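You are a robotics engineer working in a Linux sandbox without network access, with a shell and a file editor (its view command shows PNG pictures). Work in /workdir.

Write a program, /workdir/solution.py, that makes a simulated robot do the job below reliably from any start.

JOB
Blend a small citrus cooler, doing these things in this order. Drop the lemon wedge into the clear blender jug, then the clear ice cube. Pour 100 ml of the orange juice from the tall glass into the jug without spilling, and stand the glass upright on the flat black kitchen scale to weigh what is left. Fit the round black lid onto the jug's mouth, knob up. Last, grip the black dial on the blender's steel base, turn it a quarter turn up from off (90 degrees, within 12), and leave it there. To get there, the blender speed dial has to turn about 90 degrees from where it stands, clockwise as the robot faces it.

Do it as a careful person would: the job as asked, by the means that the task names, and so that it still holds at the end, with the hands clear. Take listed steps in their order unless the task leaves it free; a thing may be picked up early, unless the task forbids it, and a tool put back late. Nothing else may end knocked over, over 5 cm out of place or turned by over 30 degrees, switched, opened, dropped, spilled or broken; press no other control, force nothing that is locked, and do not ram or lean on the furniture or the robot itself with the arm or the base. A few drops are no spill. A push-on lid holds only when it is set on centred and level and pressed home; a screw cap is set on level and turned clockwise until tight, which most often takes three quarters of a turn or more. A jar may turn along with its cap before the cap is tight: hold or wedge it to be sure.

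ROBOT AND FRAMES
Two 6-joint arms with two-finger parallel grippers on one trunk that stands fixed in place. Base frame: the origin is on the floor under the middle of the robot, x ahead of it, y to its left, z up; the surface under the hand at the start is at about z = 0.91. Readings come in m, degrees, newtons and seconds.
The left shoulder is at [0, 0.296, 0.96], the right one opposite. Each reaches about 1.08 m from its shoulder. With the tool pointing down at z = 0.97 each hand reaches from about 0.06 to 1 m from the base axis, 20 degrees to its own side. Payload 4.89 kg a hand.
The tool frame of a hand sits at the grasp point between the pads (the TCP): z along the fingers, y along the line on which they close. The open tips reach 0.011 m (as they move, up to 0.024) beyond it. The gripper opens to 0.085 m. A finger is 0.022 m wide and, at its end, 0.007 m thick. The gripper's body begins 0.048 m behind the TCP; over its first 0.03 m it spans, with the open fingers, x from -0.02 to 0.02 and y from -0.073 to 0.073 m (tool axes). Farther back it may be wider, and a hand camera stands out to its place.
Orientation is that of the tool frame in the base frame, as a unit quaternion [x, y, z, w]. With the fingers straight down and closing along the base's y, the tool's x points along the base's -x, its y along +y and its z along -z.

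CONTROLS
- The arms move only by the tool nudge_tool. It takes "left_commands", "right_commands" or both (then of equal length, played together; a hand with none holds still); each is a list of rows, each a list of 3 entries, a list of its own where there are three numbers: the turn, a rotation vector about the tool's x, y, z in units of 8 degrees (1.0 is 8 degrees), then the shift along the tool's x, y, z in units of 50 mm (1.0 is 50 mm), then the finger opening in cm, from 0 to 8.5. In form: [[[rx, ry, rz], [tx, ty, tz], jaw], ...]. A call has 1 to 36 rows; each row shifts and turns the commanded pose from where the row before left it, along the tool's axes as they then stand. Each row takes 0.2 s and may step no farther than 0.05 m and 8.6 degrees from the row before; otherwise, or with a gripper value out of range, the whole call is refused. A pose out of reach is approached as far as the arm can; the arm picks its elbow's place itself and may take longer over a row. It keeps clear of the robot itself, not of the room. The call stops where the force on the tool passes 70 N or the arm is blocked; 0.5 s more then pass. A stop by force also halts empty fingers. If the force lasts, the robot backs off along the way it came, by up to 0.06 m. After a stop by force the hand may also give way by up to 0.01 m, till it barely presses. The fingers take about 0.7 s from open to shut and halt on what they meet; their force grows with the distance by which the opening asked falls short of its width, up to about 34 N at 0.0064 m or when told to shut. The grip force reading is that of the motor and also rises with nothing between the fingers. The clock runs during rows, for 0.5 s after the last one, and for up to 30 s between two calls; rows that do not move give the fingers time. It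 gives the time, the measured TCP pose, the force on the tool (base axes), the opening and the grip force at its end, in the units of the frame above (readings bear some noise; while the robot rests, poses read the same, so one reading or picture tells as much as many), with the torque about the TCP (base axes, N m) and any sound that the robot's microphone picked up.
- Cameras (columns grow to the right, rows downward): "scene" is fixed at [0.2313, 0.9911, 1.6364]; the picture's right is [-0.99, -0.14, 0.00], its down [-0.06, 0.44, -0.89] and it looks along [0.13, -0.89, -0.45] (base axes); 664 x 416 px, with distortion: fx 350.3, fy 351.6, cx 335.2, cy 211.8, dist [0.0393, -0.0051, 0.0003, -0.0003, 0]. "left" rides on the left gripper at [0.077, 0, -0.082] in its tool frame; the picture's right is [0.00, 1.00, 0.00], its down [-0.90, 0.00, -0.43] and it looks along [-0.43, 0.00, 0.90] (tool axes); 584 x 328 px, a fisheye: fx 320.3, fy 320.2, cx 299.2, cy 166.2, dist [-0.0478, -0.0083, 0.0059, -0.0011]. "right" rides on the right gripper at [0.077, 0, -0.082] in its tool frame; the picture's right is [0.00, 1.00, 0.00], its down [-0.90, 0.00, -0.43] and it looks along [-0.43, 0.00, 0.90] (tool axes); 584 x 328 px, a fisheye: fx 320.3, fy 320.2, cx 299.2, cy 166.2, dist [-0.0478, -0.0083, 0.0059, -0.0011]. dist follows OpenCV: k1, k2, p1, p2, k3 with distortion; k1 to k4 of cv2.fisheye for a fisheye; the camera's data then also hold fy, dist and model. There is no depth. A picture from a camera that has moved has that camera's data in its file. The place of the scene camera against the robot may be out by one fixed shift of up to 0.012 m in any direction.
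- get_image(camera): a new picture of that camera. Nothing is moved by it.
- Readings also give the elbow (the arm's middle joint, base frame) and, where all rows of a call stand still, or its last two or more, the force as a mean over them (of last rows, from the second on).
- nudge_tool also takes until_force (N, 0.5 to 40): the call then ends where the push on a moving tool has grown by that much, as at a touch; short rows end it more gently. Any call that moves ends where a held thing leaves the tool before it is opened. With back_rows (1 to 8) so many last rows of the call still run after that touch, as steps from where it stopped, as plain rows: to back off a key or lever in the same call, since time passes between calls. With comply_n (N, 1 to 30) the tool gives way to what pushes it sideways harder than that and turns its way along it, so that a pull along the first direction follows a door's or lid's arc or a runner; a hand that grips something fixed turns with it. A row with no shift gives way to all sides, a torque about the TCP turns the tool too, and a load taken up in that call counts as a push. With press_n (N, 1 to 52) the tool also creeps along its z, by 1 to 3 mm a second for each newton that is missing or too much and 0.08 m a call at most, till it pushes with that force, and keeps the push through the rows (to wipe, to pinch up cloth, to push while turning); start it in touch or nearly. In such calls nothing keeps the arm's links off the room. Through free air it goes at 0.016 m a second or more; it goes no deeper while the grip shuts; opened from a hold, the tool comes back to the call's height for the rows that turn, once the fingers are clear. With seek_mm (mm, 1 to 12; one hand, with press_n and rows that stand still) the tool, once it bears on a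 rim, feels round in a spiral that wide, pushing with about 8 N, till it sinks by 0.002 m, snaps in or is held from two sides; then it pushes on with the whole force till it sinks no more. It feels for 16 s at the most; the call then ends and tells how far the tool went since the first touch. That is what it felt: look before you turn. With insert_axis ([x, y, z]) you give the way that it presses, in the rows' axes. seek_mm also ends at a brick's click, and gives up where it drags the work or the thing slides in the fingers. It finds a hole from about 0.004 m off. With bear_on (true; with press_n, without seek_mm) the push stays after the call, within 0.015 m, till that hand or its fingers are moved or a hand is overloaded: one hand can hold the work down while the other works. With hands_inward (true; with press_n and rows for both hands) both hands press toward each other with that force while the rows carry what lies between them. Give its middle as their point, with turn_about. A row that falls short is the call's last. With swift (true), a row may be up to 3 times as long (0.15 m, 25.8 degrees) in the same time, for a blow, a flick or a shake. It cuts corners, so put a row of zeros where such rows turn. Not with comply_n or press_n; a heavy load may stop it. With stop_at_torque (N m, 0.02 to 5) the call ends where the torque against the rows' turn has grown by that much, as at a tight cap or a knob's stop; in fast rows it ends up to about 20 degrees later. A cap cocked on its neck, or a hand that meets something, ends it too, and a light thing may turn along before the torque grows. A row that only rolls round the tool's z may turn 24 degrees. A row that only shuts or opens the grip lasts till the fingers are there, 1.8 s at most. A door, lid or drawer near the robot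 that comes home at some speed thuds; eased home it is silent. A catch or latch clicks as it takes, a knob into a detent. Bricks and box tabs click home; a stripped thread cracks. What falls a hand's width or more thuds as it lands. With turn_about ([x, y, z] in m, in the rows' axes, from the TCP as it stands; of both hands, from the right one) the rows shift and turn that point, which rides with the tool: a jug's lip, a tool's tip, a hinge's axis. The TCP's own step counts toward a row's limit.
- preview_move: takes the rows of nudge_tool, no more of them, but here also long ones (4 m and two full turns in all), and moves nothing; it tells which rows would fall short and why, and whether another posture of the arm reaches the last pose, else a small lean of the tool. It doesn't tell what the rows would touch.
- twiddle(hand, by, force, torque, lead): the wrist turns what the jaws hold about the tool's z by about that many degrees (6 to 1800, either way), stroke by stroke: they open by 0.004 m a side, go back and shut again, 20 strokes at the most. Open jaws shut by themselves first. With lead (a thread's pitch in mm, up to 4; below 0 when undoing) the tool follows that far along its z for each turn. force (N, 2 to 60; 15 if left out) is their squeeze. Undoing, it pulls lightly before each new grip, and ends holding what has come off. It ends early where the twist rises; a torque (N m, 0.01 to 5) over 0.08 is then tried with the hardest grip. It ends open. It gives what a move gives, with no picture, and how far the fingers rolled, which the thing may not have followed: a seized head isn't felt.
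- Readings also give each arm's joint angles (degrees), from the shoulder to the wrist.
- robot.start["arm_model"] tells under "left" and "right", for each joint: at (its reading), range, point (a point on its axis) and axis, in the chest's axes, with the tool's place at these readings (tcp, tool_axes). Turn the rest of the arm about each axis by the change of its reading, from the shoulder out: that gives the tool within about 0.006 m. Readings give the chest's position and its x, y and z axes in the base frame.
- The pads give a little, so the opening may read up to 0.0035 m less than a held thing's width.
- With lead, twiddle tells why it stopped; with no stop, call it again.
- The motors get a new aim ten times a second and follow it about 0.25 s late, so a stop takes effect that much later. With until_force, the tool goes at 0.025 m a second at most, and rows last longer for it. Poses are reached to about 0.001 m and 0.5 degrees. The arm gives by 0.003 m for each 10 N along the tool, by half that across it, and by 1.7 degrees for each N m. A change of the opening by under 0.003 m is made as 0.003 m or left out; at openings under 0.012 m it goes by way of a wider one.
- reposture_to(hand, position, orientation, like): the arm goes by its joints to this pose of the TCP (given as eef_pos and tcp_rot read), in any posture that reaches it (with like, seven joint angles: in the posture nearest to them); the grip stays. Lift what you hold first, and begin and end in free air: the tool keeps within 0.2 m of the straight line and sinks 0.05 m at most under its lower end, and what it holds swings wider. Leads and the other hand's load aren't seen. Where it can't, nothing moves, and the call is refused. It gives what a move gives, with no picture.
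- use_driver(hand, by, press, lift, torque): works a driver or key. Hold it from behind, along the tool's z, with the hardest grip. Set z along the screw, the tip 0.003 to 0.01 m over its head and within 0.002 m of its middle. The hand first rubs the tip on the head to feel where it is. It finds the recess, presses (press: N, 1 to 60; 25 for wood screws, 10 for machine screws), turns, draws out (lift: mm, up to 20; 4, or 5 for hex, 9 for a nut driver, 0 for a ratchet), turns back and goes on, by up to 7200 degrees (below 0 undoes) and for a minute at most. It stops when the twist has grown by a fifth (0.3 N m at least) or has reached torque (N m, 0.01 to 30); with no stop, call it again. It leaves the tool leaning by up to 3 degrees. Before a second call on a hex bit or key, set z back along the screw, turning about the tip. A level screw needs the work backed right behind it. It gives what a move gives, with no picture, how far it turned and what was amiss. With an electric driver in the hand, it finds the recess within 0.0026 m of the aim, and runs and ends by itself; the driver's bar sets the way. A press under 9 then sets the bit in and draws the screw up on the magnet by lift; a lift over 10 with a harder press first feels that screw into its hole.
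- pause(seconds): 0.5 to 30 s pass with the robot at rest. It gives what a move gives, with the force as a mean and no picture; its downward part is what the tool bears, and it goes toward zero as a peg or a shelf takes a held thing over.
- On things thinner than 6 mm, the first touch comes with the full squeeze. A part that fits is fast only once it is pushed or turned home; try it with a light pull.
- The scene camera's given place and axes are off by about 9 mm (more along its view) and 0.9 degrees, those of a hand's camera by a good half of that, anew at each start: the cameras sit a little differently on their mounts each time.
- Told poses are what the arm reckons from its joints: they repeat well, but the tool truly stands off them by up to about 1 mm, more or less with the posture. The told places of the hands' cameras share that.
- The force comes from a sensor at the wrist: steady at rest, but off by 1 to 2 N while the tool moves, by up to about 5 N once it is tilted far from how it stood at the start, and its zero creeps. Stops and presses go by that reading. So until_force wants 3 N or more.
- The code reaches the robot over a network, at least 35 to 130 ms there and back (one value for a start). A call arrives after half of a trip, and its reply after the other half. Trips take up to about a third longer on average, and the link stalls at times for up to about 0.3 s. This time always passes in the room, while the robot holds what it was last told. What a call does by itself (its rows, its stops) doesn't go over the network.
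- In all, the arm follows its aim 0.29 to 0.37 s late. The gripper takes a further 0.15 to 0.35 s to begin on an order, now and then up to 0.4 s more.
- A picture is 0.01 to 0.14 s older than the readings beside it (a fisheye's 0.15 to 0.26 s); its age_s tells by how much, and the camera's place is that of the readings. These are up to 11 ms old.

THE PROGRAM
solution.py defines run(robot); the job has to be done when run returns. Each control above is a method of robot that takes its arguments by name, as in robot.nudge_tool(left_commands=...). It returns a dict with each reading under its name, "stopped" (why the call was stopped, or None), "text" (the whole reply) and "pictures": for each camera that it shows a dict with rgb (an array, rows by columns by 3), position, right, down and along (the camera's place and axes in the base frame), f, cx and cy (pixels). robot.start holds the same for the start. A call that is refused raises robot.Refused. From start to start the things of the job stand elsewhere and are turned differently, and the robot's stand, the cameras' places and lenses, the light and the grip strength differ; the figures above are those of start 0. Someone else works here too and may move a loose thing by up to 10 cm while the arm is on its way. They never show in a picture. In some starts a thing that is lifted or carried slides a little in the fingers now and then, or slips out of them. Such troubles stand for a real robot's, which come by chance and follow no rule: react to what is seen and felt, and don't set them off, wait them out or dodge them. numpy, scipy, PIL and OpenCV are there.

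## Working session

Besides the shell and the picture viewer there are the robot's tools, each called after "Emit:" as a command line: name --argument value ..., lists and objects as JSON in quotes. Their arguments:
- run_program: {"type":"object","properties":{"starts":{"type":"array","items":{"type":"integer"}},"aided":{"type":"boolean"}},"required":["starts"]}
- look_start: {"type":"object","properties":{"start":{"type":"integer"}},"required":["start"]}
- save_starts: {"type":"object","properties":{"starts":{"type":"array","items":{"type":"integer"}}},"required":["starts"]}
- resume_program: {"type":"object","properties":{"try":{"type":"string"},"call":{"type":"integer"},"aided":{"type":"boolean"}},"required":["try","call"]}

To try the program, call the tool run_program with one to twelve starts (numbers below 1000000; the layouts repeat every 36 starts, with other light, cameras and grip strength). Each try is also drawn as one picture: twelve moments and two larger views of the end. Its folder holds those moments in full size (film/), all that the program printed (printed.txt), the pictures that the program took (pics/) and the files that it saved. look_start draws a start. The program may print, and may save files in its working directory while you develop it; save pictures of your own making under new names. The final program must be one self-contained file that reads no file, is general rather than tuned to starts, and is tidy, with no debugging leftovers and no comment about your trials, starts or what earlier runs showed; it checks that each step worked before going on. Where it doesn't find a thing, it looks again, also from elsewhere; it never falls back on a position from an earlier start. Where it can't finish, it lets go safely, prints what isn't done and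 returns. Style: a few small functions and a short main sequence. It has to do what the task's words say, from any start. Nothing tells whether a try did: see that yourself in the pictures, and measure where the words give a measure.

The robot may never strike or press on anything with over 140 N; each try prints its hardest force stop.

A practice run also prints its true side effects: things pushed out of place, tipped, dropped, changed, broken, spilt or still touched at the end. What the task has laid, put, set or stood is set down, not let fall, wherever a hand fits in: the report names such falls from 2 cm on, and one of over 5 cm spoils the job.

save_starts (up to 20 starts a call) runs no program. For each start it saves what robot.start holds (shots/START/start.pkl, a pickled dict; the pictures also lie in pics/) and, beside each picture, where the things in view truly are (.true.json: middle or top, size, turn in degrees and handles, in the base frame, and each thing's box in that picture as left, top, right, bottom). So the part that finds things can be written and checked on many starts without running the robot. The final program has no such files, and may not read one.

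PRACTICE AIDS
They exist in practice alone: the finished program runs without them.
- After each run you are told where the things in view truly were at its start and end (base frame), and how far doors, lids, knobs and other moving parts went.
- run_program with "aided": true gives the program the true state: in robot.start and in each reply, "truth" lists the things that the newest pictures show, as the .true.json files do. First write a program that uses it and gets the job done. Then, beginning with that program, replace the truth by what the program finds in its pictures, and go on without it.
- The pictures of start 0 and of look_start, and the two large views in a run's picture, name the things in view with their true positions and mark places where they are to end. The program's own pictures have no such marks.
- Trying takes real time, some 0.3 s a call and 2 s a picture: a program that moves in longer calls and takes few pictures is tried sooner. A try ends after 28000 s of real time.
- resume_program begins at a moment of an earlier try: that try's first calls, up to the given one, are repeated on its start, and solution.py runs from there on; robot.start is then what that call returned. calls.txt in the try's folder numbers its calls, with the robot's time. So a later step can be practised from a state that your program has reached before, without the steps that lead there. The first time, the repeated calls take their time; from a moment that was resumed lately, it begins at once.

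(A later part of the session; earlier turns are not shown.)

```bash
cd /workdir && cat src/e_kitchen.py src/f_job.py
```

```text
# ---------------------------------------------------------------- the kitchen

# For each thing: how it is fitted, the least score that counts as seen, and the room that it takes.
FINDERS = {"blender": (fit_blender, 0.36, 0.0), "scale": (fit_scale, 0.45, 0.06), "lid": (fit_lid, 0.66, 0.06),
           "glass": (fit_juice, 0.42, 0.015), "lemon": (fit_lemon, 0.45, 0.0), "ice": (fit_ice, 0.2, 0.005)}

# Blocks that stand for each thing, round its own place. The blender's include the appliances beside it.
SHAPES = {
    "blender": [block((0, 0), 0.087, 1.06), block((0, 0), 0.07, JUG_TOP + 0.002),
                block((-0.09, 0), 0.018, 1.013, bottom=0.975), block((-0.08, 0), 0.004, 1.03, (0, 0.033), 0.958),
                block((0, -0.08), 0.012, 1.25, (0, 0.03), 1.115),
                block((0.118, 0.418), 0.09, 1.13), block((0.118, 0.31), 0.025, 1.11), block((0.02, 0.36), 0.02, 0.96),
                block((-0.15, 0.515), 0.045, 0.99, (0, 0.015))],
    "scale": [block((0, 0), 0, PAN_TOP + 0.002, (0.11, 0.085))],
    "lid": [block((0, 0), LID_RADIUS + 0.001, LID_TOP), block((0, 0), 0.026, LID_TOP + 0.015)],
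    "glass": [block((0, 0), GLASS_RADIUS + 0.001, COUNTER + GLASS_HEIGHT)],
    "lemon": [block((0, 0), 0.036, COUNTER + 0.025)],
    "ice": [block((0, 0), 0.016, COUNTER + ICE_SIDE)],
    "weighed glass": [block((0, 0), GLASS_RADIUS + 0.003, PAN_TOP + GLASS_HEIGHT)],
    "fitted lid": [block((0, 0), LID_RADIUS + 0.002, JUG_TOP + 0.028)]}

# The counter's front edge, the wall behind it and the tall cabinet at its right end, from the blender's nook.
EDGE, WALL, CABINET = -0.247, 0.38, -0.503
ROBOT_POST = [block((-0.11, 0), 0.04, 1.5), block((-0.06, 0), 0.1, 1.62, bottom=1.48)]


class Kitchen:
    """The two arms, and where the things stand as far as their cameras have shown."""

    def __init__(self, robot):
        self.left, self.right = self.arms = Arm(robot, "left"), Arm(robot, "right")
        self.left.other, self.right.other = self.right, self.left
        self.views = [arm.view(robot.start) for arm in self.arms]
        self.empty_views = []  # those that did not show a thing where it was believed to be
        self.places = {}
        self.loose = ["scale", "lid", "glass", "lemon", "ice"]  # what is still on the counter
        self.juice_to_keep = None

    @property
    def blender(self):
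        return self.places["blender"]

    def things(self, *without):
        return [np.add(part, [*place[:2], 0, 0, 0, 0, 0])
                for name, place in self.places.items() if name not in without for part in SHAPES[name]]

    def blocks(self, *without):
        """All that the arms have to keep clear of, but for the named things."""
        if "blender" not in self.places:
            return ROBOT_POST + [block((1.45, 0), 0, JUG_TOP, (1, 2))]
        x, y = self.blender
        room = [block((x + WALL + 1, 0), 0, 3, (1, 2)), block((x + EDGE + 1, y + CABINET - 1), 0, 3, (1, 1))]
        counter = [] if "counter" in without else [block((x + EDGE + 1, 0), 0, COUNTER, (1, 2))]
        return ROBOT_POST + room + counter + self.things(*without)

    def sight(self, name, views, reach=None):
        """Tell whether the views show a thing, anywhere or within reach of its last place; if so, note where."""
        fit, least, room = FINDERS[name]
        if name == "blender":
            places = grid((0.35, 0.9, 0.006), (-0.35, 0.4, 0.006))
        else:
            places = self.blender + grid((EDGE, 0.2, 0.006), (CABINET, 0.5, 0.006))
            places = places[distance_to(self.things(name), places @ np.eye(2, 3) + COUNTER * UP) > room]
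        if reach:
            places = places[apart(places.T, self.places[name]) < reach]
        if name in ("lemon", "ice"):
            for view in views:
                view.counter = counter_mask(view, self.blender[0] + EDGE, self.things(name))
        place, score = fit(views, places)
        if score > least:
            self.places[name] = place
        return score > least

    def go_home(self, arm):
        if arm.opening < OPEN and not arm.holding:
            opening_room = arm.clearance([arm.pose], self.blocks(), OPEN)[0]
            if opening_room < 0.01:
                arm.travel(arm.home, self.blocks())
            arm.release(OPEN)
        arm.travel(arm.home, self.blocks())

    def close_look(self, arm, target, heading, distance, *without):
        """A picture of the target from a free place with a clear line of sight, near this heading and distance."""
        self.go_home(arm.other)
        options = grid((-110, 85, 15), (32, 85, 13), (distance, distance + 0.12, 0.06))
        poses = [viewpoint(target, *option) for option in options]
        eyes = np.array([pose.p + pose.R @ CAMERA for pose in poses])
        sight_lines = target + (eyes - target)[:, None] * np.linspace(0.12, 1, 12)[:, None]
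        hidden = np.maximum(0.018 - distance_to(self.things(*without) + ROBOT_POST, sight_lines).min(1), 0)
        cost = np.abs(options - [heading, 56, 0]) @ [0.007, 0.01, 3] + 100 * hidden
        arm.travel(poses[(cost + 9 * (arm.clearance(poses, self.blocks()) < 0.015)).argmin()], self.blocks())
        return arm.look()

    def find(self, name):
        """Tell whether a thing shows anywhere on the counter; look from one more place after another until it does."""
        middle = self.places.get("blender", np.array([0.6, 0.0]))
        for ahead, turn in ((-0.12, 0), (-0.03, -40)):
            for aside, heading in ((0.04, -15), (0.16, -40), (0.28, -10), (-0.06, 0), (-0.18, -15), (-0.3, 10)):
                if self.sight(name, self.views):
                    return True
                arm = self.left if aside > 0 or self.right.flipped else self.right
                target = at(middle + [ahead, aside], COUNTER)
                self.views.append(self.close_look(arm, target, heading + turn * arm.side, 0.33))
        return self.sight(name, self.views)

    def need(self, name):
        if not self.find(name):
            raise Trouble(f"the {name} is not to be seen")

    def overlook(self):
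        """Take both hands home and bring the places of the larger things up to date."""
        for arm in sorted(self.arms, key=lambda arm: -apart(arm.pose.p, arm.home.p)):
            self.go_home(arm)
        self.views, self.empty_views = self.empty_views + [arm.look() for arm in self.arms], []
        for name in ("scale", "lid", "glass"):
            if name in self.loose:
                self.sight(name, self.views, 0.13 if name in self.places else None)

    def inspect(self, arm, name):
        """Look at a thing from close by until a picture shows it where it is believed to be."""
        for heading in (-20, -65, 25, -35):
            before = self.places[name]
            view = self.close_look(arm, at(before, COUNTER + 0.015), heading, 0.21, name)
            if not self.sight(name, [view], 0.13):
                self.empty_views.append(view)
            elif apart(before, self.places[name]) < 0.02:
                return
        raise Trouble(f"the {name} is not where it seemed to be")

    def has_moved(self, arm, name, by):
        """Tell from one more picture whether the thing is now somewhere else."""
        before = self.places[name]
        if self.sight(name, [arm.look()], 0.13) and apart(before, self.places[name]) > by:
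            return True
        self.places[name] = before
        return False

    def take_off_counter(self, name):
        self.places.pop(name, None)
        self.loose.remove(name)

    def put_down(self, arm):
        """Set what the hand holds back down where it was taken, and draw the fingers away."""
        if arm.holding:
            place, blocks = arm.taken_at, self.blocks("lemon", "ice", "glass" if arm.flipped else "lid")
            arm.travel(raised(place, 0.05), blocks, speed=0.1, spin=20)
            arm.feel(raised(place, -0.003), 4, speed=0.015)
        if arm.opening == 0:
            arm.release(min(max(arm.gap + 0.025, 0.044), OPEN))
            arm.follow(line(arm.pose, backed(arm.pose, 0.07), speed=0.1), until_force=10)


# ---------------------------------------------------------------- the job

JUICE_TO_POUR = 100.0
GRIP_HEIGHT = 0.07  # of the fingers over the glass's foot
CLINGING = 8.0  # ml that are still behind the lip when a pour is ended


def survey(kitchen):
    """Find the things, and bring both arms into their working posture on the way."""
    if kitchen.sight("blender", kitchen.views):
        for name in ("scale", "lid", "glass"):
            kitchen.sight(name, kitchen.views)
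    for arm in kitchen.arms:
        if arm.flipped:
            arm.travel(Pose(np.array([0.3, 0.12 * arm.side, 1.44]), arm.pose.R), kitchen.blocks())
            arm.change_posture(flipped=False)
    for arm in kitchen.arms:
        kitchen.go_home(arm)
    kitchen.views += [arm.look() for arm in kitchen.arms]
    for name in ["blender"] + kitchen.loose:
        kitchen.need(name)


def plan_pinch(kitchen, arms, name):
    """The arm, pose and opening that take the lemon or the ice across its width with the most room round them."""
    place, blocks, plans = kitchen.places[name], kitchen.blocks(name, "counter"), []
    options = grid((0, 359, 180 if name == "lemon" else 90), (-24, 24, 12), (-24, 36, 12), (-20, 20, 10))
    for arm, opening in product(arms, (0.056, 0.044)):
        poses = []
        for side, askew, lean, cant in options:
            axes = hanging_hand(place[2] + side + askew, lean, cant)
            lowest = max(np.abs(axes[2]) @ [0.011, gap / 2 + 0.007, tip_reach(gap)] for gap in (0.025, opening))
            poses.append(Pose(at(place[:2] - 0.012 * axes[:2, 2], COUNTER + 0.002 + lowest), axes))
        approach = [backed(pose, distance) for pose in poses for distance in (0, 0.03, 0.06, 0.09)]
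        room = arm.clearance(approach, blocks, opening).reshape(len(poses), -1).min(1)
        twist = np.abs((place[2] + options[:, 0] + options[:, 1] - arm.heading_to(place) + 180) % 360 - 180)
        awkward = options[:, 1:]**2 @ [1.5e-5, 4e-6, 6e-5] + 2e-5 * twist + 0.01 * apart(place, arm.shoulder)
        merit = np.minimum(room, 0.018) + 2 * np.minimum(room - 0.007, 0) - awkward + 0.25 * opening
        plans.append((merit.max(), room[merit.argmax()], arm, poses[merit.argmax()], opening))
    _, room, *plan = max(plans, key=lambda plan: plan[0])
    if room < 0:
        raise Trouble(f"there is no room for the fingers round the {name}")
    return plan


def pick_up(kitchen, name):
    """Take the lemon or the ice from the counter; gives the arm that holds it."""
    arm = plan_pinch(kitchen, kitchen.arms, name)[0]
    kitchen.inspect(arm, name)
    _, pinch, opening = plan_pinch(kitchen, [arm], name)
    arm.jaws(opening)
    arm.travel(backed(pinch, 0.09), kitchen.blocks())
    if kitchen.has_moved(arm, name, 0.006 if name == "lemon" else 0.014):
        raise Trouble(f"the {name} has been moved")
    arm.go(backed(pinch, 0.04), speed=0.1)
    if arm.feel(pinch, 5) and np.linalg.norm(arm.pose.p - pinch.p) > 0.006:
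        raise Trouble(f"the fingers met something beside the {name}")
    arm.grip(name, (0.01, 0.04), np.array([[0, 0, 0.012, 0.036]]))
    arm.go(backed(pinch, 0.09), speed=0.1)
    if not arm.holding:
        raise Trouble(f"the {name} slipped out of the fingers")
    return arm


def drop_in_jug(kitchen, name):
    arm, jug = pick_up(kitchen, name), kitchen.blender
    blocks = kitchen.blocks(name)
    poses = [Pose(at(jug, JUG_TOP + 0.035), hanging_hand(arm.heading_to(jug), lean)) for lean in (15, 30, 45)]
    over = poses[(arm.clearance([raised(pose, 0.06) for pose in poses], blocks) > 0).argmax()]
    try:
        arm.travel(raised(over, 0.05), blocks)
        arm.go(over, speed=0.1)
    except Trouble:
        if arm.holding or apart(arm.pose.p, jug) > JUG_RADIUS:
            raise
    held = arm.holding
    arm.release(0.05)
    heard = arm.reply["text"]
    arm.go(raised(over, 0.05))
    heard += arm.reply["text"]
    del kitchen.places[name]
    kitchen.overlook()
    if not (held and "thud" in heard) and kitchen.find(name):
        raise Trouble(f"the {name} missed the jug")
    kitchen.take_off_counter(name)


def juice_in_glass(depth):
    """The ml of juice that stand this deep in the upright glass."""
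    return 1e6 * np.pi * depth * (bore(0)**2 + bore(0) * bore(depth) + bore(depth)**2) / 3


def tilt_for(millilitres):
    """The tilt at which so much juice just reaches the glass's lip."""
    tilts, below_rim = np.arange(5, 90, 0.5), np.linspace(0, GLASS_DEPTH, 200)
    radius = bore(GLASS_DEPTH - below_rim)
    dry = np.clip((bore(GLASS_DEPTH) - below_rim / np.tan(np.radians(tilts))[:, None]) / radius, -1, 1)
    held = 1e6 * GLASS_DEPTH * np.mean(radius**2 * (np.arccos(dry) - dry * np.sqrt(1 - dry**2)), axis=1)
    return np.interp(-millilitres, -held, tilts)


def roomiest(arm, ways, blocks, gap=None):
    """Of several ways, each a list of poses, the first that has ample room, else the one with the most."""
    room = np.array([arm.clearance(way, blocks, gap).min() for way in ways])
    if room.max() < 0:
        raise Trouble(f"there is no room for the {arm.name} hand")
    return ways[(np.minimum(room, 0.025) - 0.0003 * np.arange(len(ways))).argmax()]


def level_approaches(place, headings):
    return [[backed(Pose(place, level_hand(heading)), distance) for distance in (0.09, 0.06, 0.03, 0)]
            for heading in headings]


def take_glass(kitchen):
    arm = kitchen.right
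    if not arm.flipped:
        kitchen.overlook()
        arm.change_posture(flipped=True)
    for _ in range(4):
        before = kitchen.places["glass"]
        ways = level_approaches(at(before, COUNTER + GRIP_HEIGHT), (0, 10, -10, 20, -20, 30, -30, 40, 50, 60))
        way = roomiest(arm, ways, kitchen.blocks("glass", "counter"))
        for stand, shift in ((raised(backed(way[0], 0.03), 0.05), 0.015), (way[0], 0.006)):
            arm.travel(stand, kitchen.blocks())
            if not kitchen.sight("glass", [arm.look()], 0.13):
                raise Trouble("the glass is not where it seemed to be")
            if apart(before, kitchen.places["glass"]) > shift:
                break
        else:
            grasp = Pose(at(kitchen.places["glass"], COUNTER + GRIP_HEIGHT), way[0].R)
            arm.go(backed(grasp, 0.06), speed=0.1)
            if arm.feel(grasp, 4):
                raise Trouble("the fingers met something beside the glass")
            arm.grip("glass", (0.055, 0.068), np.array([[x, 0, 0, 0.037] for x in np.linspace(-0.05, 0.06, 7)]))
            return arm.go(raised(grasp, 0.06), speed=0.1, ease=True)
    raise Trouble("the glass does not stay in its place")


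def depth_in_hand(arm):
    """How deep the juice seems to be in the glass that the hand holds upright."""
    arm.wait(1.5)
    depth, score = fit_depth(arm.look(), arm.pose.p - GRIP_HEIGHT * UP)
    if score < 0.3 or not arm.holding:
        raise Trouble("the juice does not show in the hand")
    return depth


def pouring_pose(jug, heading, tilt):
    """The hand's pose that holds the glass at this tilt, its lip over the middle of the jug."""
    axes = level_hand(heading, roll=tilt)
    lip = at(jug, JUG_TOP + 0.028 + 0.145 * np.cos(np.radians(tilt)))
    return Pose(lip - axes @ [GLASS_HEIGHT - GRIP_HEIGHT, GLASS_RADIUS, 0], axes)


def pour(kitchen):
    """Tilt the glass to where the right amount is left in it; measure, and top up if too little has gone."""
    arm, jug = kitchen.right, kitchen.blender
    blocks = kitchen.blocks("glass")
    depth = kitchen.places["glass"][2]
    if kitchen.juice_to_keep is None:
        kitchen.juice_to_keep = juice_in_glass(depth) - JUICE_TO_POUR
    ways = [[pouring_pose(jug, heading, tilt) for tilt in range(0, 81, 10)] for heading in (45, 55, 35, 25, 15)]
    heading = heading_of(roomiest(arm, ways, blocks)[0].R[:, 2])
    last = tilt_for(kitchen.juice_to_keep - CLINGING)
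    for top_ups in range(4):
        if juice_in_glass(depth) < kitchen.juice_to_keep + 10:
            return
        if top_ups > 2:
            raise Trouble("too little juice has gone into the jug")
        arm.travel(pouring_pose(jug, heading, 0), blocks, speed=0.12, spin=25)
        before, first = depth_in_hand(arm), tilt_for(juice_in_glass(depth)) - 6
        arm.move([pouring_pose(jug, heading, tilt) for tilt in np.linspace(0, first, 19)[1:]])
        tilts = np.r_[np.linspace(first, last, 19)[1:], [last] * 10, last - np.cumsum([3, 6, 7, 7, 6])]
        arm.move([pouring_pose(jug, heading, tilt) for tilt in tilts])
        arm.move([pouring_pose(jug, heading, tilt) for tilt in np.linspace(tilts[-1], 0, 15)[1:]])
        depth -= before - depth_in_hand(arm)
        last += np.clip(tilt_for(kitchen.juice_to_keep) - tilt_for(juice_in_glass(depth)), 0, 5)


def stand_on_scale(kitchen):
    arm = kitchen.right
    for _ in range(3):
        before = kitchen.places["scale"]
        pan = at(before[:2] + PAN_BEHIND * toward(before[2])[:2], PAN_TOP + GRIP_HEIGHT)
        ways = level_approaches(pan, (-25, -15, -35, -5, -45, 5, 15))
        way = roomiest(arm, ways, kitchen.blocks("glass", "scale", "counter"), OPEN)
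        arm.travel(raised(way[0], 0.09), kitchen.blocks("glass"), speed=0.12, spin=25)
        if not kitchen.has_moved(arm, "scale", 0.015):
            break
    arm.travel(raised(way[-1], 0.04), kitchen.blocks("glass"), speed=0.08)
    if not arm.feel(raised(way[-1], -0.012), 4, speed=0.012) or not arm.holding:
        raise Trouble("the glass did not come to stand on the scale")
    arm.release(OPEN)
    kitchen.take_off_counter("glass")
    kitchen.places["weighed glass"] = pan
    arm.go(backed(arm.pose, 0.1), speed=0.08)
    row, score = fit_juice([arm.look()], pan[:2] + grid((-0.016, 0.016, 0.004), (-0.016, 0.016, 0.004)), PAN_TOP)
    if score < 0.25 or apart(row, pan) > 0.02:
        print("The glass was set on the scale, but the camera does not confirm it.")
    print(f"{kitchen.juice_to_keep + JUICE_TO_POUR - juice_in_glass(row[2]):.0f} ml of juice are in the jug.")


def pour_and_weigh(kitchen):
    take_glass(kitchen)
    pour(kitchen)
    stand_on_scale(kitchen)


def take_lid(kitchen):
    arm = kitchen.left
    kitchen.inspect(arm, "lid")
    headings = arm.heading_to(kitchen.blender) + np.array([0, 15, -15, 30, -30, 45, -45, -60])
    ways = [[backed(Pose(at(kitchen.places["lid"], LID_TOP + 0.0215), hanging_hand(heading, 15)), distance)
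             for distance in (0.12, 0.08, 0.05, 0)] for heading in headings]
    way = roomiest(arm, ways, kitchen.blocks("lid", "counter"), 0.075)
    arm.jaws(0.075)
    arm.travel(way[2], kitchen.blocks())
    if kitchen.has_moved(arm, "lid", 0.004):
        raise Trouble("the lid has been moved")
    if arm.feel(way[3], 5) and np.linalg.norm(arm.pose.p - way[3].p) > 0.005:
        raise Trouble("the fingers met something beside the lid's knob")
    rim = at(kitchen.places["lid"], COUNTER + 0.018) + 0.055 * toward(np.arange(0, 360, 30))
    arm.grip("lid's knob", (0.045, 0.057), np.c_[(rim - arm.pose.p) @ arm.pose.R, np.full(len(rim), 0.022)])
    arm.go(raised(arm.pose, 0.08), speed=0.1)


def lid_in_hand(arm, underside):
    """Where the middle of the lid's underside is in the tool's axes, from about there and a picture."""
    expected = arm.pose.p + arm.pose.R @ underside
    place, score = fit_lid([arm.look()], expected[:2] + grid((-0.012, 0.012, 0.006), (-0.012, 0.012, 0.006)), expected[2])
    if not arm.holding:
        raise Trouble("the lid slipped out of the fingers")
    return arm.pose.R.T @ (at(place, expected[2]) - arm.pose.p) if score > 0.5 else underside


def fit_lid_on_jug(kitchen):
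    arm = kitchen.left
    kitchen.overlook()
    kitchen.sight("blender", [kitchen.close_look(arm, at(kitchen.blender - [DIAL_OUT, 0], DIAL_HEIGHT), -10, 0.22, "blender")], 0.012)
    take_lid(kitchen)
    underside = lid_in_hand(arm, arm.taken_at.R.T @ (at(kitchen.places["lid"], COUNTER) - arm.taken_at.p))
    axes = Rotation.from_euler("z", arm.heading_to(kitchen.blender) - heading_of(arm.pose.R[:, 2]),
                               degrees=True).as_matrix() @ arm.taken_at.R
    seat = Pose(at(kitchen.blender, JUG_TOP - LID_PLUG) - axes @ underside, axes)
    arm.travel(raised(seat, 0.045), kitchen.blocks("lid"), speed=0.15)
    if not arm.feel(raised(seat, -0.01), 8, speed=0.015) or not arm.holding:
        raise Trouble("the lid did not meet the jug")
    down = (axes.T @ -UP).tolist()
    if arm.pose.p[2] > seat.p[2] + 0.006:
        arm.follow([arm.pose] * 3, press_n=15, seek_mm=6, insert_axis=down)
    arm.follow([arm.pose] * 8, press_n=25, insert_axis=down)
    if arm.pose.p[2] > seat.p[2] + 0.003:
        arm.go(raised(seat, 0.045), speed=0.05)
        raise Trouble("the lid does not go home")
    arm.release(0.075)
    kitchen.take_off_counter("lid")
    kitchen.places["fitted lid"] = kitchen.blender
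    arm.go(backed(arm.pose, 0.04), speed=0.1)


def turn_dial(kitchen):
    """Turn the dial until its stripe points a quarter turn clockwise from off."""
    arm = kitchen.right
    kitchen.go_home(kitchen.left)
    axes = level_hand(0, DIAL_SLOPE)
    turned = 0.0
    for _ in range(4):
        arm.travel(backed(Pose(at(kitchen.blender - [DIAL_OUT, 0], DIAL_HEIGHT), axes), 0.1), kitchen.blocks())
        view = arm.look()
        kitchen.sight("blender", [view], 0.012)
        pointer, score = fit_pointer(view, kitchen.blender)
        turned = pointer if score > 0.4 else turned
        if abs(turned - 90) < 7:
            return
        plate = backed(Pose(at(kitchen.blender - [DIAL_OUT, 0], DIAL_HEIGHT), axes), 0.017)
        arm.jaws(0.046)
        arm.go(backed(plate, 0.03), speed=0.1)
        if not arm.feel(backed(plate, -0.008), 4, speed=0.015) or np.linalg.norm(arm.pose.p - plate.p) > 0.009:
            raise Trouble("the fingers did not find the dial's plate")
        arm.go(backed(arm.pose, 0.005), speed=0.03)
        arm.grip("dial", (0.028, 0.038))
        arm.taken_at = None
        arm.go(Pose(arm.pose.p, level_hand(0, DIAL_SLOPE, 90 - (turned if abs(turned) > 7 else 0))), spin=25)
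        turned = 90.0
        arm.release(0.05)
        arm.go(backed(arm.pose, 0.08), speed=0.1)
        arm.go(Pose(arm.pose.p, axes))
        arm.jaws(OPEN)
    raise Trouble("the dial does not stay at a quarter turn")


def persist(kitchen, step, thing, refused):
    """Do a step; after trouble put down what is held, look round anew and try again."""
    for attempt in range(4):
        try:
            if attempt:
                kitchen.overlook()
                if thing in kitchen.loose:
                    kitchen.need(thing)
            step(kitchen)
            return True
        except (Trouble, refused) as trouble:
            print(f"Trouble: {trouble}.")
            for arm in kitchen.arms:
                with suppress(Trouble, refused):
                    kitchen.put_down(arm)
    return False


def run(robot):
    kitchen = Kitchen(robot)
    steps = [("find the things", survey, None),
             ("drop the lemon wedge into the jug", partial(drop_in_jug, name="lemon"), "lemon"),
             ("drop the ice cube into the jug", partial(drop_in_jug, name="ice"), "ice"),
             ("pour the juice and stand the glass on the scale", pour_and_weigh, "glass"),
             ("fit the lid", fit_lid_on_jug, "lid"),
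             ("turn the dial", turn_dial, None)]
    while steps and persist(kitchen, *steps[0][1:], robot.Refused):
        steps.pop(0)
    for arm in kitchen.arms:
        with suppress(Trouble, robot.Refused):
            kitchen.go_home(arm)
    print("Not done: " + "; ".join(what for what, *_ in steps) + "." if steps else "The job is done.")
```

```bash
cd /workdir && cat src/c_view.py src/d_find.py
```

```text
# ---------------------------------------------------------------- pictures

class View:
    """A picture from a hand's fisheye camera, corrected for how the camera sits on its mount."""

    def __init__(self, picture, pose, gap, mount):
        self.pose = pose
        self.focal = np.array([picture["f"], picture["fy"]])
        self.middle = np.array([picture["cx"], picture["cy"]]) - 0.5
        self.bend = [*picture["dist"][::-1], 1]
        self.rgb = cv2.GaussianBlur(np.asarray(picture["rgb"], np.float32), (0, 0), 0.7)
        self.shade = np.log(self.rgb.mean(2) + 12)
        self.warmth = (self.rgb[..., :2].mean(2) - self.rgb[..., 2]) / (self.rgb.max(2) + 20)
        self.remount(mount)
        self.free = np.pad(np.ones(np.subtract(self.shade.shape, 6), np.float32), 3)
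        for solid in finger_solids(gap):
            self.free *= self.outside(pose.p + solid @ pose.R.T)

    def remount(self, mount):
        """Shift and turn the camera from its place on the hand; both in tool axes."""
        tilt = Rotation.from_euler("y", -CAMERA_TILT, degrees=True).as_matrix()
        axes = Rotation.from_rotvec(mount[3:]).as_matrix() @ tilt @ np.array([[0.0, -1, 0], [1, 0, 0], [0, 0, 1]])
        self.eye, self.axes = self.pose.p + self.pose.R @ (CAMERA + mount[:3]), self.pose.R @ axes
        return self

    def pixels(self, points):
        q = (points - self.eye) @ self.axes
        r = np.hypot(q[..., 0], q[..., 1]) + 1e-12
        angle = np.minimum(np.arctan2(r, q[..., 2]), 1.3)
        return self.middle + self.focal * q[..., :2] * (angle * np.polyval(self.bend, angle**2) / r)[..., None]

    def ground(self, pixels, z):
        """Where the rays through these pixels meet the level plane at height z."""
        d = (np.asarray(pixels, float) - self.middle) / self.focal
        bent = angle = np.linalg.norm(d, axis=-1, keepdims=True)
        for _ in range(6):
            angle = bent / np.polyval(self.bend, angle**2)
        ray = np.concatenate([unit(d) * np.sin(angle), np.cos(angle)], -1) @ self.axes.T
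        return self.eye + ray * (z - self.eye[2]) / np.minimum(ray[..., 2:], -1e-3)

    def outside(self, solid, margin=3):
        """A mask of the pixels that do not show the convex solid with these corners."""
        mask = np.ones_like(self.shade)
        ahead = solid[unit(solid - self.eye) @ self.axes[:, 2] > 0.3]
        if len(ahead) > 2:
            hull = cv2.convexHull(self.pixels(ahead).round().astype(np.int32))
            cv2.polylines(cv2.fillConvexPoly(mask, hull, 0), [hull], True, 0, 2 * margin)
        return mask

    def edges(self, outline):
        """Pixels of an outline's points and the picture's direction to the outline's outer side."""
        ends = self.pixels(outline)
        along = unit(ends[..., 1, :] - ends[..., 0, :])
        return ends[..., 0, :], along[..., ::-1] * [-1, 1]

    def steps(self, image, outline, width):
        """How much the image rises outward across each point of the outline, and whether that is in view."""
        spots, outward = self.edges(outline)
        return sample(image, spots + width * outward) - sample(image, spots - width * outward), sample(self.free, spots)


def sample(image, spots):
    return map_coordinates(image, [spots[..., 1], spots[..., 0]], order=1)


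def finger_solids(gap):
    """Corners of two convex solids for each finger, in tool axes."""
    tip, half = tip_reach(gap), gap / 2
    parts = [[(x, half + y, tip - z) for x in (-width, width) for y, z in section] for width, section in [
        (0.012, [(-0.001, -0.001), (0.008, -0.001), (0.022, 0.04), (-0.001, 0.04)]),
        (0.02, [(-0.022, 0.045), (0.035, 0.045), (0.05, 0.065), (-0.022, 0.065)])]]
    return [np.array(part) * [1, side, 1] for part in parts for side in (1, -1)]


def path(points):
    """An outline through these points: each is paired with one a little farther on."""
    return np.stack([points[..., :-1, :], points[..., :-1, :] + 0.01 * np.diff(points, axis=-2)], -2) \
        + np.diff(points, axis=-2)[..., None, :] / 2


def polygon(corners, spacing):
    """The outline of a closed polygon; seen from outside, it runs anticlockwise."""
    corners = np.array(corners, float)
    return np.concatenate([path(np.linspace(a, b, 2 + int(np.linalg.norm(b - a) / spacing)))
                           for a, b in zip(corners, np.roll(corners, -1, 0))])


def arc(radius, z, headings):
    """The outline of a level circle round the origin, at these headings."""
    return np.stack([radius * toward(headings + turn) for turn in (0, 0.2)], -2) + z * UP


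def camera_mount(view):
    """How the camera sits on the hand, from the bright sides of the open finger tips."""
    strips = np.concatenate([polygon([(0.0115, a, -0.026), (0.0115, b, -0.026), (0.0115, b, 0.0081), (0.0115, a, 0.0081)],
                                     0.0012) for a, b in ((0.0439, 0.0491), (-0.0491, -0.0439))])
    strips = view.pose.p + strips @ view.pose.R.T
    shifts = np.array(list(product(np.arange(-0.015, 0.0151, 0.001), repeat=3)))
    step, _ = view.steps(np.exp(view.shade / 2), strips[::3] - (shifts @ view.pose.R.T)[:, None, None], 1.5)
    mount = np.r_[shifts[np.tanh(step / 1.8).mean(1).argmin()], 0, 0, 0]
    for reach in (4, 3, 2):
        spots, outward = view.remount(mount).edges(strips)
        offsets = np.arange(-reach, reach + 0.1, 0.25)
        profile = sample(np.exp(view.shade), spots[:, None] + offsets[:, None] * outward[:, None])
        fall = profile[:, :-4] - profile[:, 4:]
        found = spots + offsets[fall.argmax(1) + 2, None] * outward
        good = (fall.max(1) > 2) & (fall.argmax(1) > 0) & (fall.argmax(1) < fall.shape[1] - 1)

        def misfit(m):
            return np.r_[((view.remount(m).pixels(strips[:, 0]) - found) * outward).sum(1)[good], m[3:] / 0.005]
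        mount = least_squares(misfit, mount, loss="soft_l1", f_scale=0.3, x_scale=0.001).x
    return mount


# ---------------------------------------------------------------- finding things

def agreement(views, image, outline, contrast):
    """A score from -1 to 1 for each row of parameters: does the image step up outward across its outline?"""
    def score(rows, blur):
        total, seen = 0.0, 0.0
        for view in views:
            points = outline(view, rows)
            away = np.linalg.norm(points[:, :1, 0] - view.eye, axis=-1, keepdims=True)
            step, free = view.steps(getattr(view, image), points, np.maximum(1.0, 0.8 * blur * view.focal[0] / away))
            total, seen = total + (np.tanh(step / contrast) * free).mean(1), seen + free.mean(1)
        return total / np.maximum(seen + 0.05, 0.45 * len(views) ** 0.5)
    return score


def grid(*ranges):
    """All rows of parameters within these (low, high, step) ranges."""
    return np.stack(np.meshgrid(*[np.arange(a, b + 1e-9, step) for a, b, step in ranges]), -1).reshape(-1, len(ranges))


def with_each(places, *values):
    """Rows of parameters: each place with each of these values."""
    return np.c_[np.repeat(places, len(values), axis=0), np.tile(values, len(places))]


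def best_fit(score, rows, steps):
    """The row of parameters that scores best, refined by ever finer steps, and its score."""
    values = np.concatenate([score(part, steps[0]) for part in np.array_split(rows, 1 + len(rows) // 2000)])
    moves, fits = grid(*[(-1, 1, 1)] * len(steps)), []
    for _ in range(3):
        row, step = rows[values.argmax()], np.array(steps, float)
        values[np.linalg.norm(rows[:, :2] - row[:2], axis=1) < 2.5 * steps[0]] = -9
        while step[0] > 0.00015:
            for _ in range(4):
                row = row + step * moves[(score(row + step * moves, step[0]) - 1e-6 * np.abs(moves).sum(1)).argmax()]
            step /= 2
        fits.append((score(row[None], 0)[0], row))
    return max(fits, key=lambda fit: fit[0])[::-1]


def placed(outline, rows):
    """The outline moved to each row's x and y, and turned by its third entry if it has one."""
    turns = Rotation.from_euler("z", rows[:, 2] if rows.shape[1] > 2 else 0 * rows[:, 0], degrees=True).as_matrix()
    return outline @ turns.transpose(0, 2, 1)[:, None] + (rows[:, :2] @ np.eye(2, 3))[:, None, None]


def drum_outline(view, places, foot, top, counts):
    """The outline of an upright drum at each place; its foot and top are (radius, height)."""
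    to_eye = view.eye[:2] - places
    facing = heading_of(to_eye.T)[:, None]
    half = np.degrees(np.arccos(np.minimum(top[0] / np.linalg.norm(to_eye, axis=1, keepdims=True), 1)))
    near, side, far = ((np.arange(count) + 0.5) / max(count, 1) for count in counts)
    headings = np.hstack([half * (2 * near - 1), half + 0 * side, half + (360 - 2 * half) * far, 0 * side - half])
    share = np.r_[0 * near, side, 1 + 0 * far, side]
    onward = np.repeat([[0.2, 0], [0, 0.01], [0.2, 0], [0, -0.01]], np.array(counts)[[0, 1, 2, 1]], axis=0)
    points = []
    for turn, rise in (0 * onward.T, onward.T):
        radius, z = ((a + (b - a) * (share + rise))[..., None] for a, b in zip(foot, top))
        points.append(radius * toward(facing + headings + turn) + z * UP)
    return np.stack(points, -2) + (places @ np.eye(2, 3))[:, None, None]


def plate_outline():
    """The black plate round the dial, from the blender's axis."""
    axes = Rotation.from_euler("y", DIAL_SLOPE - 90, degrees=True).as_matrix()
    return arc(0.0362, 0, np.arange(0, 360, 10)) @ axes.T + [-0.0785, 0, DIAL_HEIGHT - 0.0005]


def fit_blender(views, places):
    """Where the blender's axis stands, from the dial's plate and the black collar on the steel."""
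    def outline(view, rows):
        return np.concatenate([placed(plate_outline(), rows),
                               drum_outline(view, rows, (0.052, COUNTER + 0.15), (0.052, COUNTER + 0.17), (14, 0, 0))], 1)
    return best_fit(agreement(views, "shade", outline, 0.5), places, (0.006, 0.006))


def fit_lid(views, places, base=COUNTER):
    """The middle of the black lid whose underside is at this height."""
    def outline(view, rows):
        return drum_outline(view, rows, (LID_RADIUS, base + 0.0123), (LID_RADIUS, base + 0.0218), (20, 0, 24))
    return best_fit(agreement(views, "shade", outline, 0.2), places, (0.006, 0.006))


def fit_scale(views, places):
    """The scale's middle and turn, from its dark slab and its bright display."""
    slab = polygon([(x * 0.109, y * 0.084, PAN_TOP - 0.003) for x, y in ((1, 1), (-1, 1), (-1, -1), (1, -1))], 0.022)
    display = polygon([(x * 0.0126 - 0.0856, y * 0.0304, PAN_TOP) for x, y in ((1, 1), (1, -1), (-1, -1), (-1, 1))], 0.007)
    outline = np.concatenate([slab, display])
    score = agreement(views, "shade", lambda view, rows: placed(outline, rows), 0.3)
    return best_fit(score, with_each(places, -12, 0, 12), (0.008, 0.008, 6))


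def juice_agreement(views, base, counts):
    """The score of rows (x, y, depth) for the orange column in a glass whose foot is at this height."""
    def outline(view, rows):
        depth, floor = rows[:, 2:], base + GLASS_HEIGHT - GLASS_DEPTH
        return drum_outline(view, rows[:, :2], (bore(0), floor), (bore(depth), floor + depth), counts)
    return agreement(views, "warmth", outline, -0.2)


def fit_juice(views, places, base=COUNTER):
    """Where the glass stands and how deep its juice is."""
    rows = with_each(places, *np.arange(0.02, 0.13, 0.02))
    return best_fit(juice_agreement(views, base, (10, 12, 14)), rows, (0.008, 0.008, 0.008))


def fit_depth(view, foot):
    """How deep the juice is in a glass whose foot is known to be here, from the far edge of its surface."""
    rows = with_each(foot[None, :2], *np.arange(0.002, GLASS_DEPTH, 0.0002))
    scores = juice_agreement([view], foot[2], (0, 0, 30))(rows, 0)
    return rows[scores.argmax(), 2], scores.max()


def fit_pointer(view, blender):
    """How far the white stripe on the dial is turned clockwise from straight up."""
    axes = level_hand(0, DIAL_SLOPE)
    stripe = polygon([(0.003, -0.0012, 0), (0.003, 0.0012, 0), (0.014, 0.0012, 0), (0.014, -0.0012, 0)], 0.0015)
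    middle = at(blender - [DIAL_OUT, 0], DIAL_HEIGHT) - 0.024 * axes[:, 2]
    score = agreement([view], "shade", lambda view, rows: middle + placed(stripe, rows) @ axes.T, -0.5)
    row, fit = best_fit(score, grid((-0.003, 0.003, 0.001), (-0.003, 0.003, 0.001), (-30, 150, 5)), (0.001, 0.001, 5))
    return row[2], fit


def counter_mask(view, edge, blocks):
    """A mask of the pixels that show the bare counter: behind its front edge and not hidden by a block."""
    rows, columns = np.indices(view.shade.shape)
    ground = view.ground(np.stack([columns, rows], -1), COUNTER)
    mask = view.free * (ground[..., 0] > edge + 0.009) * (np.linalg.norm(ground - view.eye, axis=-1) < 0.9)
    around = toward(np.arange(7.5, 360, 15))
    for x, y, half_x, half_y, radius, bottom, top in blocks:
        ring = [x, y, 0] + np.sign(around) * [half_x, half_y, 0] + (radius + 0.002) * around
        mask *= view.outside(np.vstack([ring + max(bottom, COUNTER) * UP, ring + top * UP]))
    return cv2.erode(mask, np.ones((3, 3)))


def yellow_patches(view):
    """The outlines, in pixels, of yellow patches of a lemon wedge's size."""
    red, green, blue = view.rgb.transpose(2, 0, 1)
    yellow = view.counter * (2 * green - red - blue) / (view.rgb.max(2) + 20) > 0.15
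    contours = [c[:, 0] for c in cv2.findContours(np.uint8(yellow), cv2.RETR_EXTERNAL, cv2.CHAIN_APPROX_NONE)[0]]
    return [c for c in contours if 5e-4 < cv2.contourArea(np.float32(view.ground(c, COUNTER + 0.012)[:, :2])) < 4e-3]


def fit_lemon(views, places):
    """The wedge's middle and turn from its outline in the views, and the share of the outline that fits."""
    patches = [(view, patch, view.ground(patch, COUNTER + 0.012).mean(0)) for view in views for patch in yellow_patches(view)]
    patches = [patch for patch in patches if cdist([patch[2][:2]], places).min() < 0.015]
    if not patches:
        return None, 0.0
    middles = np.array([middle for *_, middle in patches])
    near = cdist(middles, middles) < 0.02
    near = near[near.sum(1).argmax()]
    along, around = np.radians(grid((0, 180, 15), (0, 75, 15))).T
    radius = 0.0265 * np.abs(np.sin(along))**0.85
    wedge = np.c_[0.036 * np.cos(along), radius * np.cos(around) - 0.0105, radius * np.sin(around) + COUNTER]
    ways = toward(np.arange(0, 360, 15))[:, :2].T

    def misfit(row):
        points = placed(wedge[:, None], row[None])[0, :, 0]
        return np.concatenate([((view.pixels(points) @ ways).max(0) - (patch @ ways).max(0) + 0.5)
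                               * np.linalg.norm(middle - view.eye) / view.focal[0]
                               for (view, patch, middle), used in zip(patches, near) if used])
    fits = [least_squares(misfit, [*middles[near, :2].mean(0), turn], loss="soft_l1", f_scale=0.001, x_scale=[1, 1, 2000])
            for turn in range(0, 360, 90)]
    fit = min(fits, key=lambda fit: fit.cost)
    return fit.x, np.mean(np.abs(fit.fun) < 0.003)


def glints(view):
    """How much each pixel of the bare counter stands out as a fine line, from 0 to 1, and where that can be told."""
    grey = np.sqrt(view.rgb.mean(2) + 30)
    fine = cv2.GaussianBlur((grey - cv2.GaussianBlur(grey, (0, 0), 1.2))**2, (0, 0), 0.6)
    glare = view.rgb.min(2) > max(0.97 * np.percentile(view.rgb.min(2), 99.8), 180)
    shown = view.counter * ~glare
    return shown * fine / (fine + 30 * np.median(fine[~glare]) + 0.0005), shown


def fit_ice(views, places):
    """The ice cube's middle and turn: its edges glint, and the counter round it is smooth."""
    half = ICE_SIDE / 2 - 0.001
    wire = np.array([np.roll([a, b, c], k) for a, b, c, k in product((-0.7, 0, 0.7), (-1, 1), (-1, 1), range(3))])
    ring = np.r_[0.031 * toward(np.arange(0, 360, 20)), 0.038 * toward(np.arange(10, 360, 20))]
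    points = np.r_[half * wire, ring] + (COUNTER + ICE_SIDE / 2) * UP
    layers = [(view, *glints(view)) for view in views]

    @lru_cache(None)
    def softened(k, width):
        return cv2.GaussianBlur(layers[k][1], (0, 0), width) if width else layers[k][1]

    def score(rows, blur):
        total = seen = 0.0
        for k, (view, _, mask) in enumerate(layers):
            spots = view.pixels(placed(points[:, None], rows)[:, :, 0])
            glint, shown = (np.reshape(sample(image, spots), (len(rows), 2, -1)).mean(2)
                            for image in (softened(k, round(400 * blur)), mask))
            weight = (0.25 / np.linalg.norm(rows[:, :2] @ np.eye(2, 3) + COUNTER * UP - view.eye, axis=1))**2
            total = total + weight * (glint[:, 0] - 1.3 * glint[:, 1] * shown[:, 0] / (shown[:, 1] + 0.01))
            seen = seen + weight * np.sqrt(shown[:, 0])
        return total / np.maximum(seen, 0.6)
    return best_fit(score, with_each(places, 0, 45), (0.004, 0.004, 24))
```

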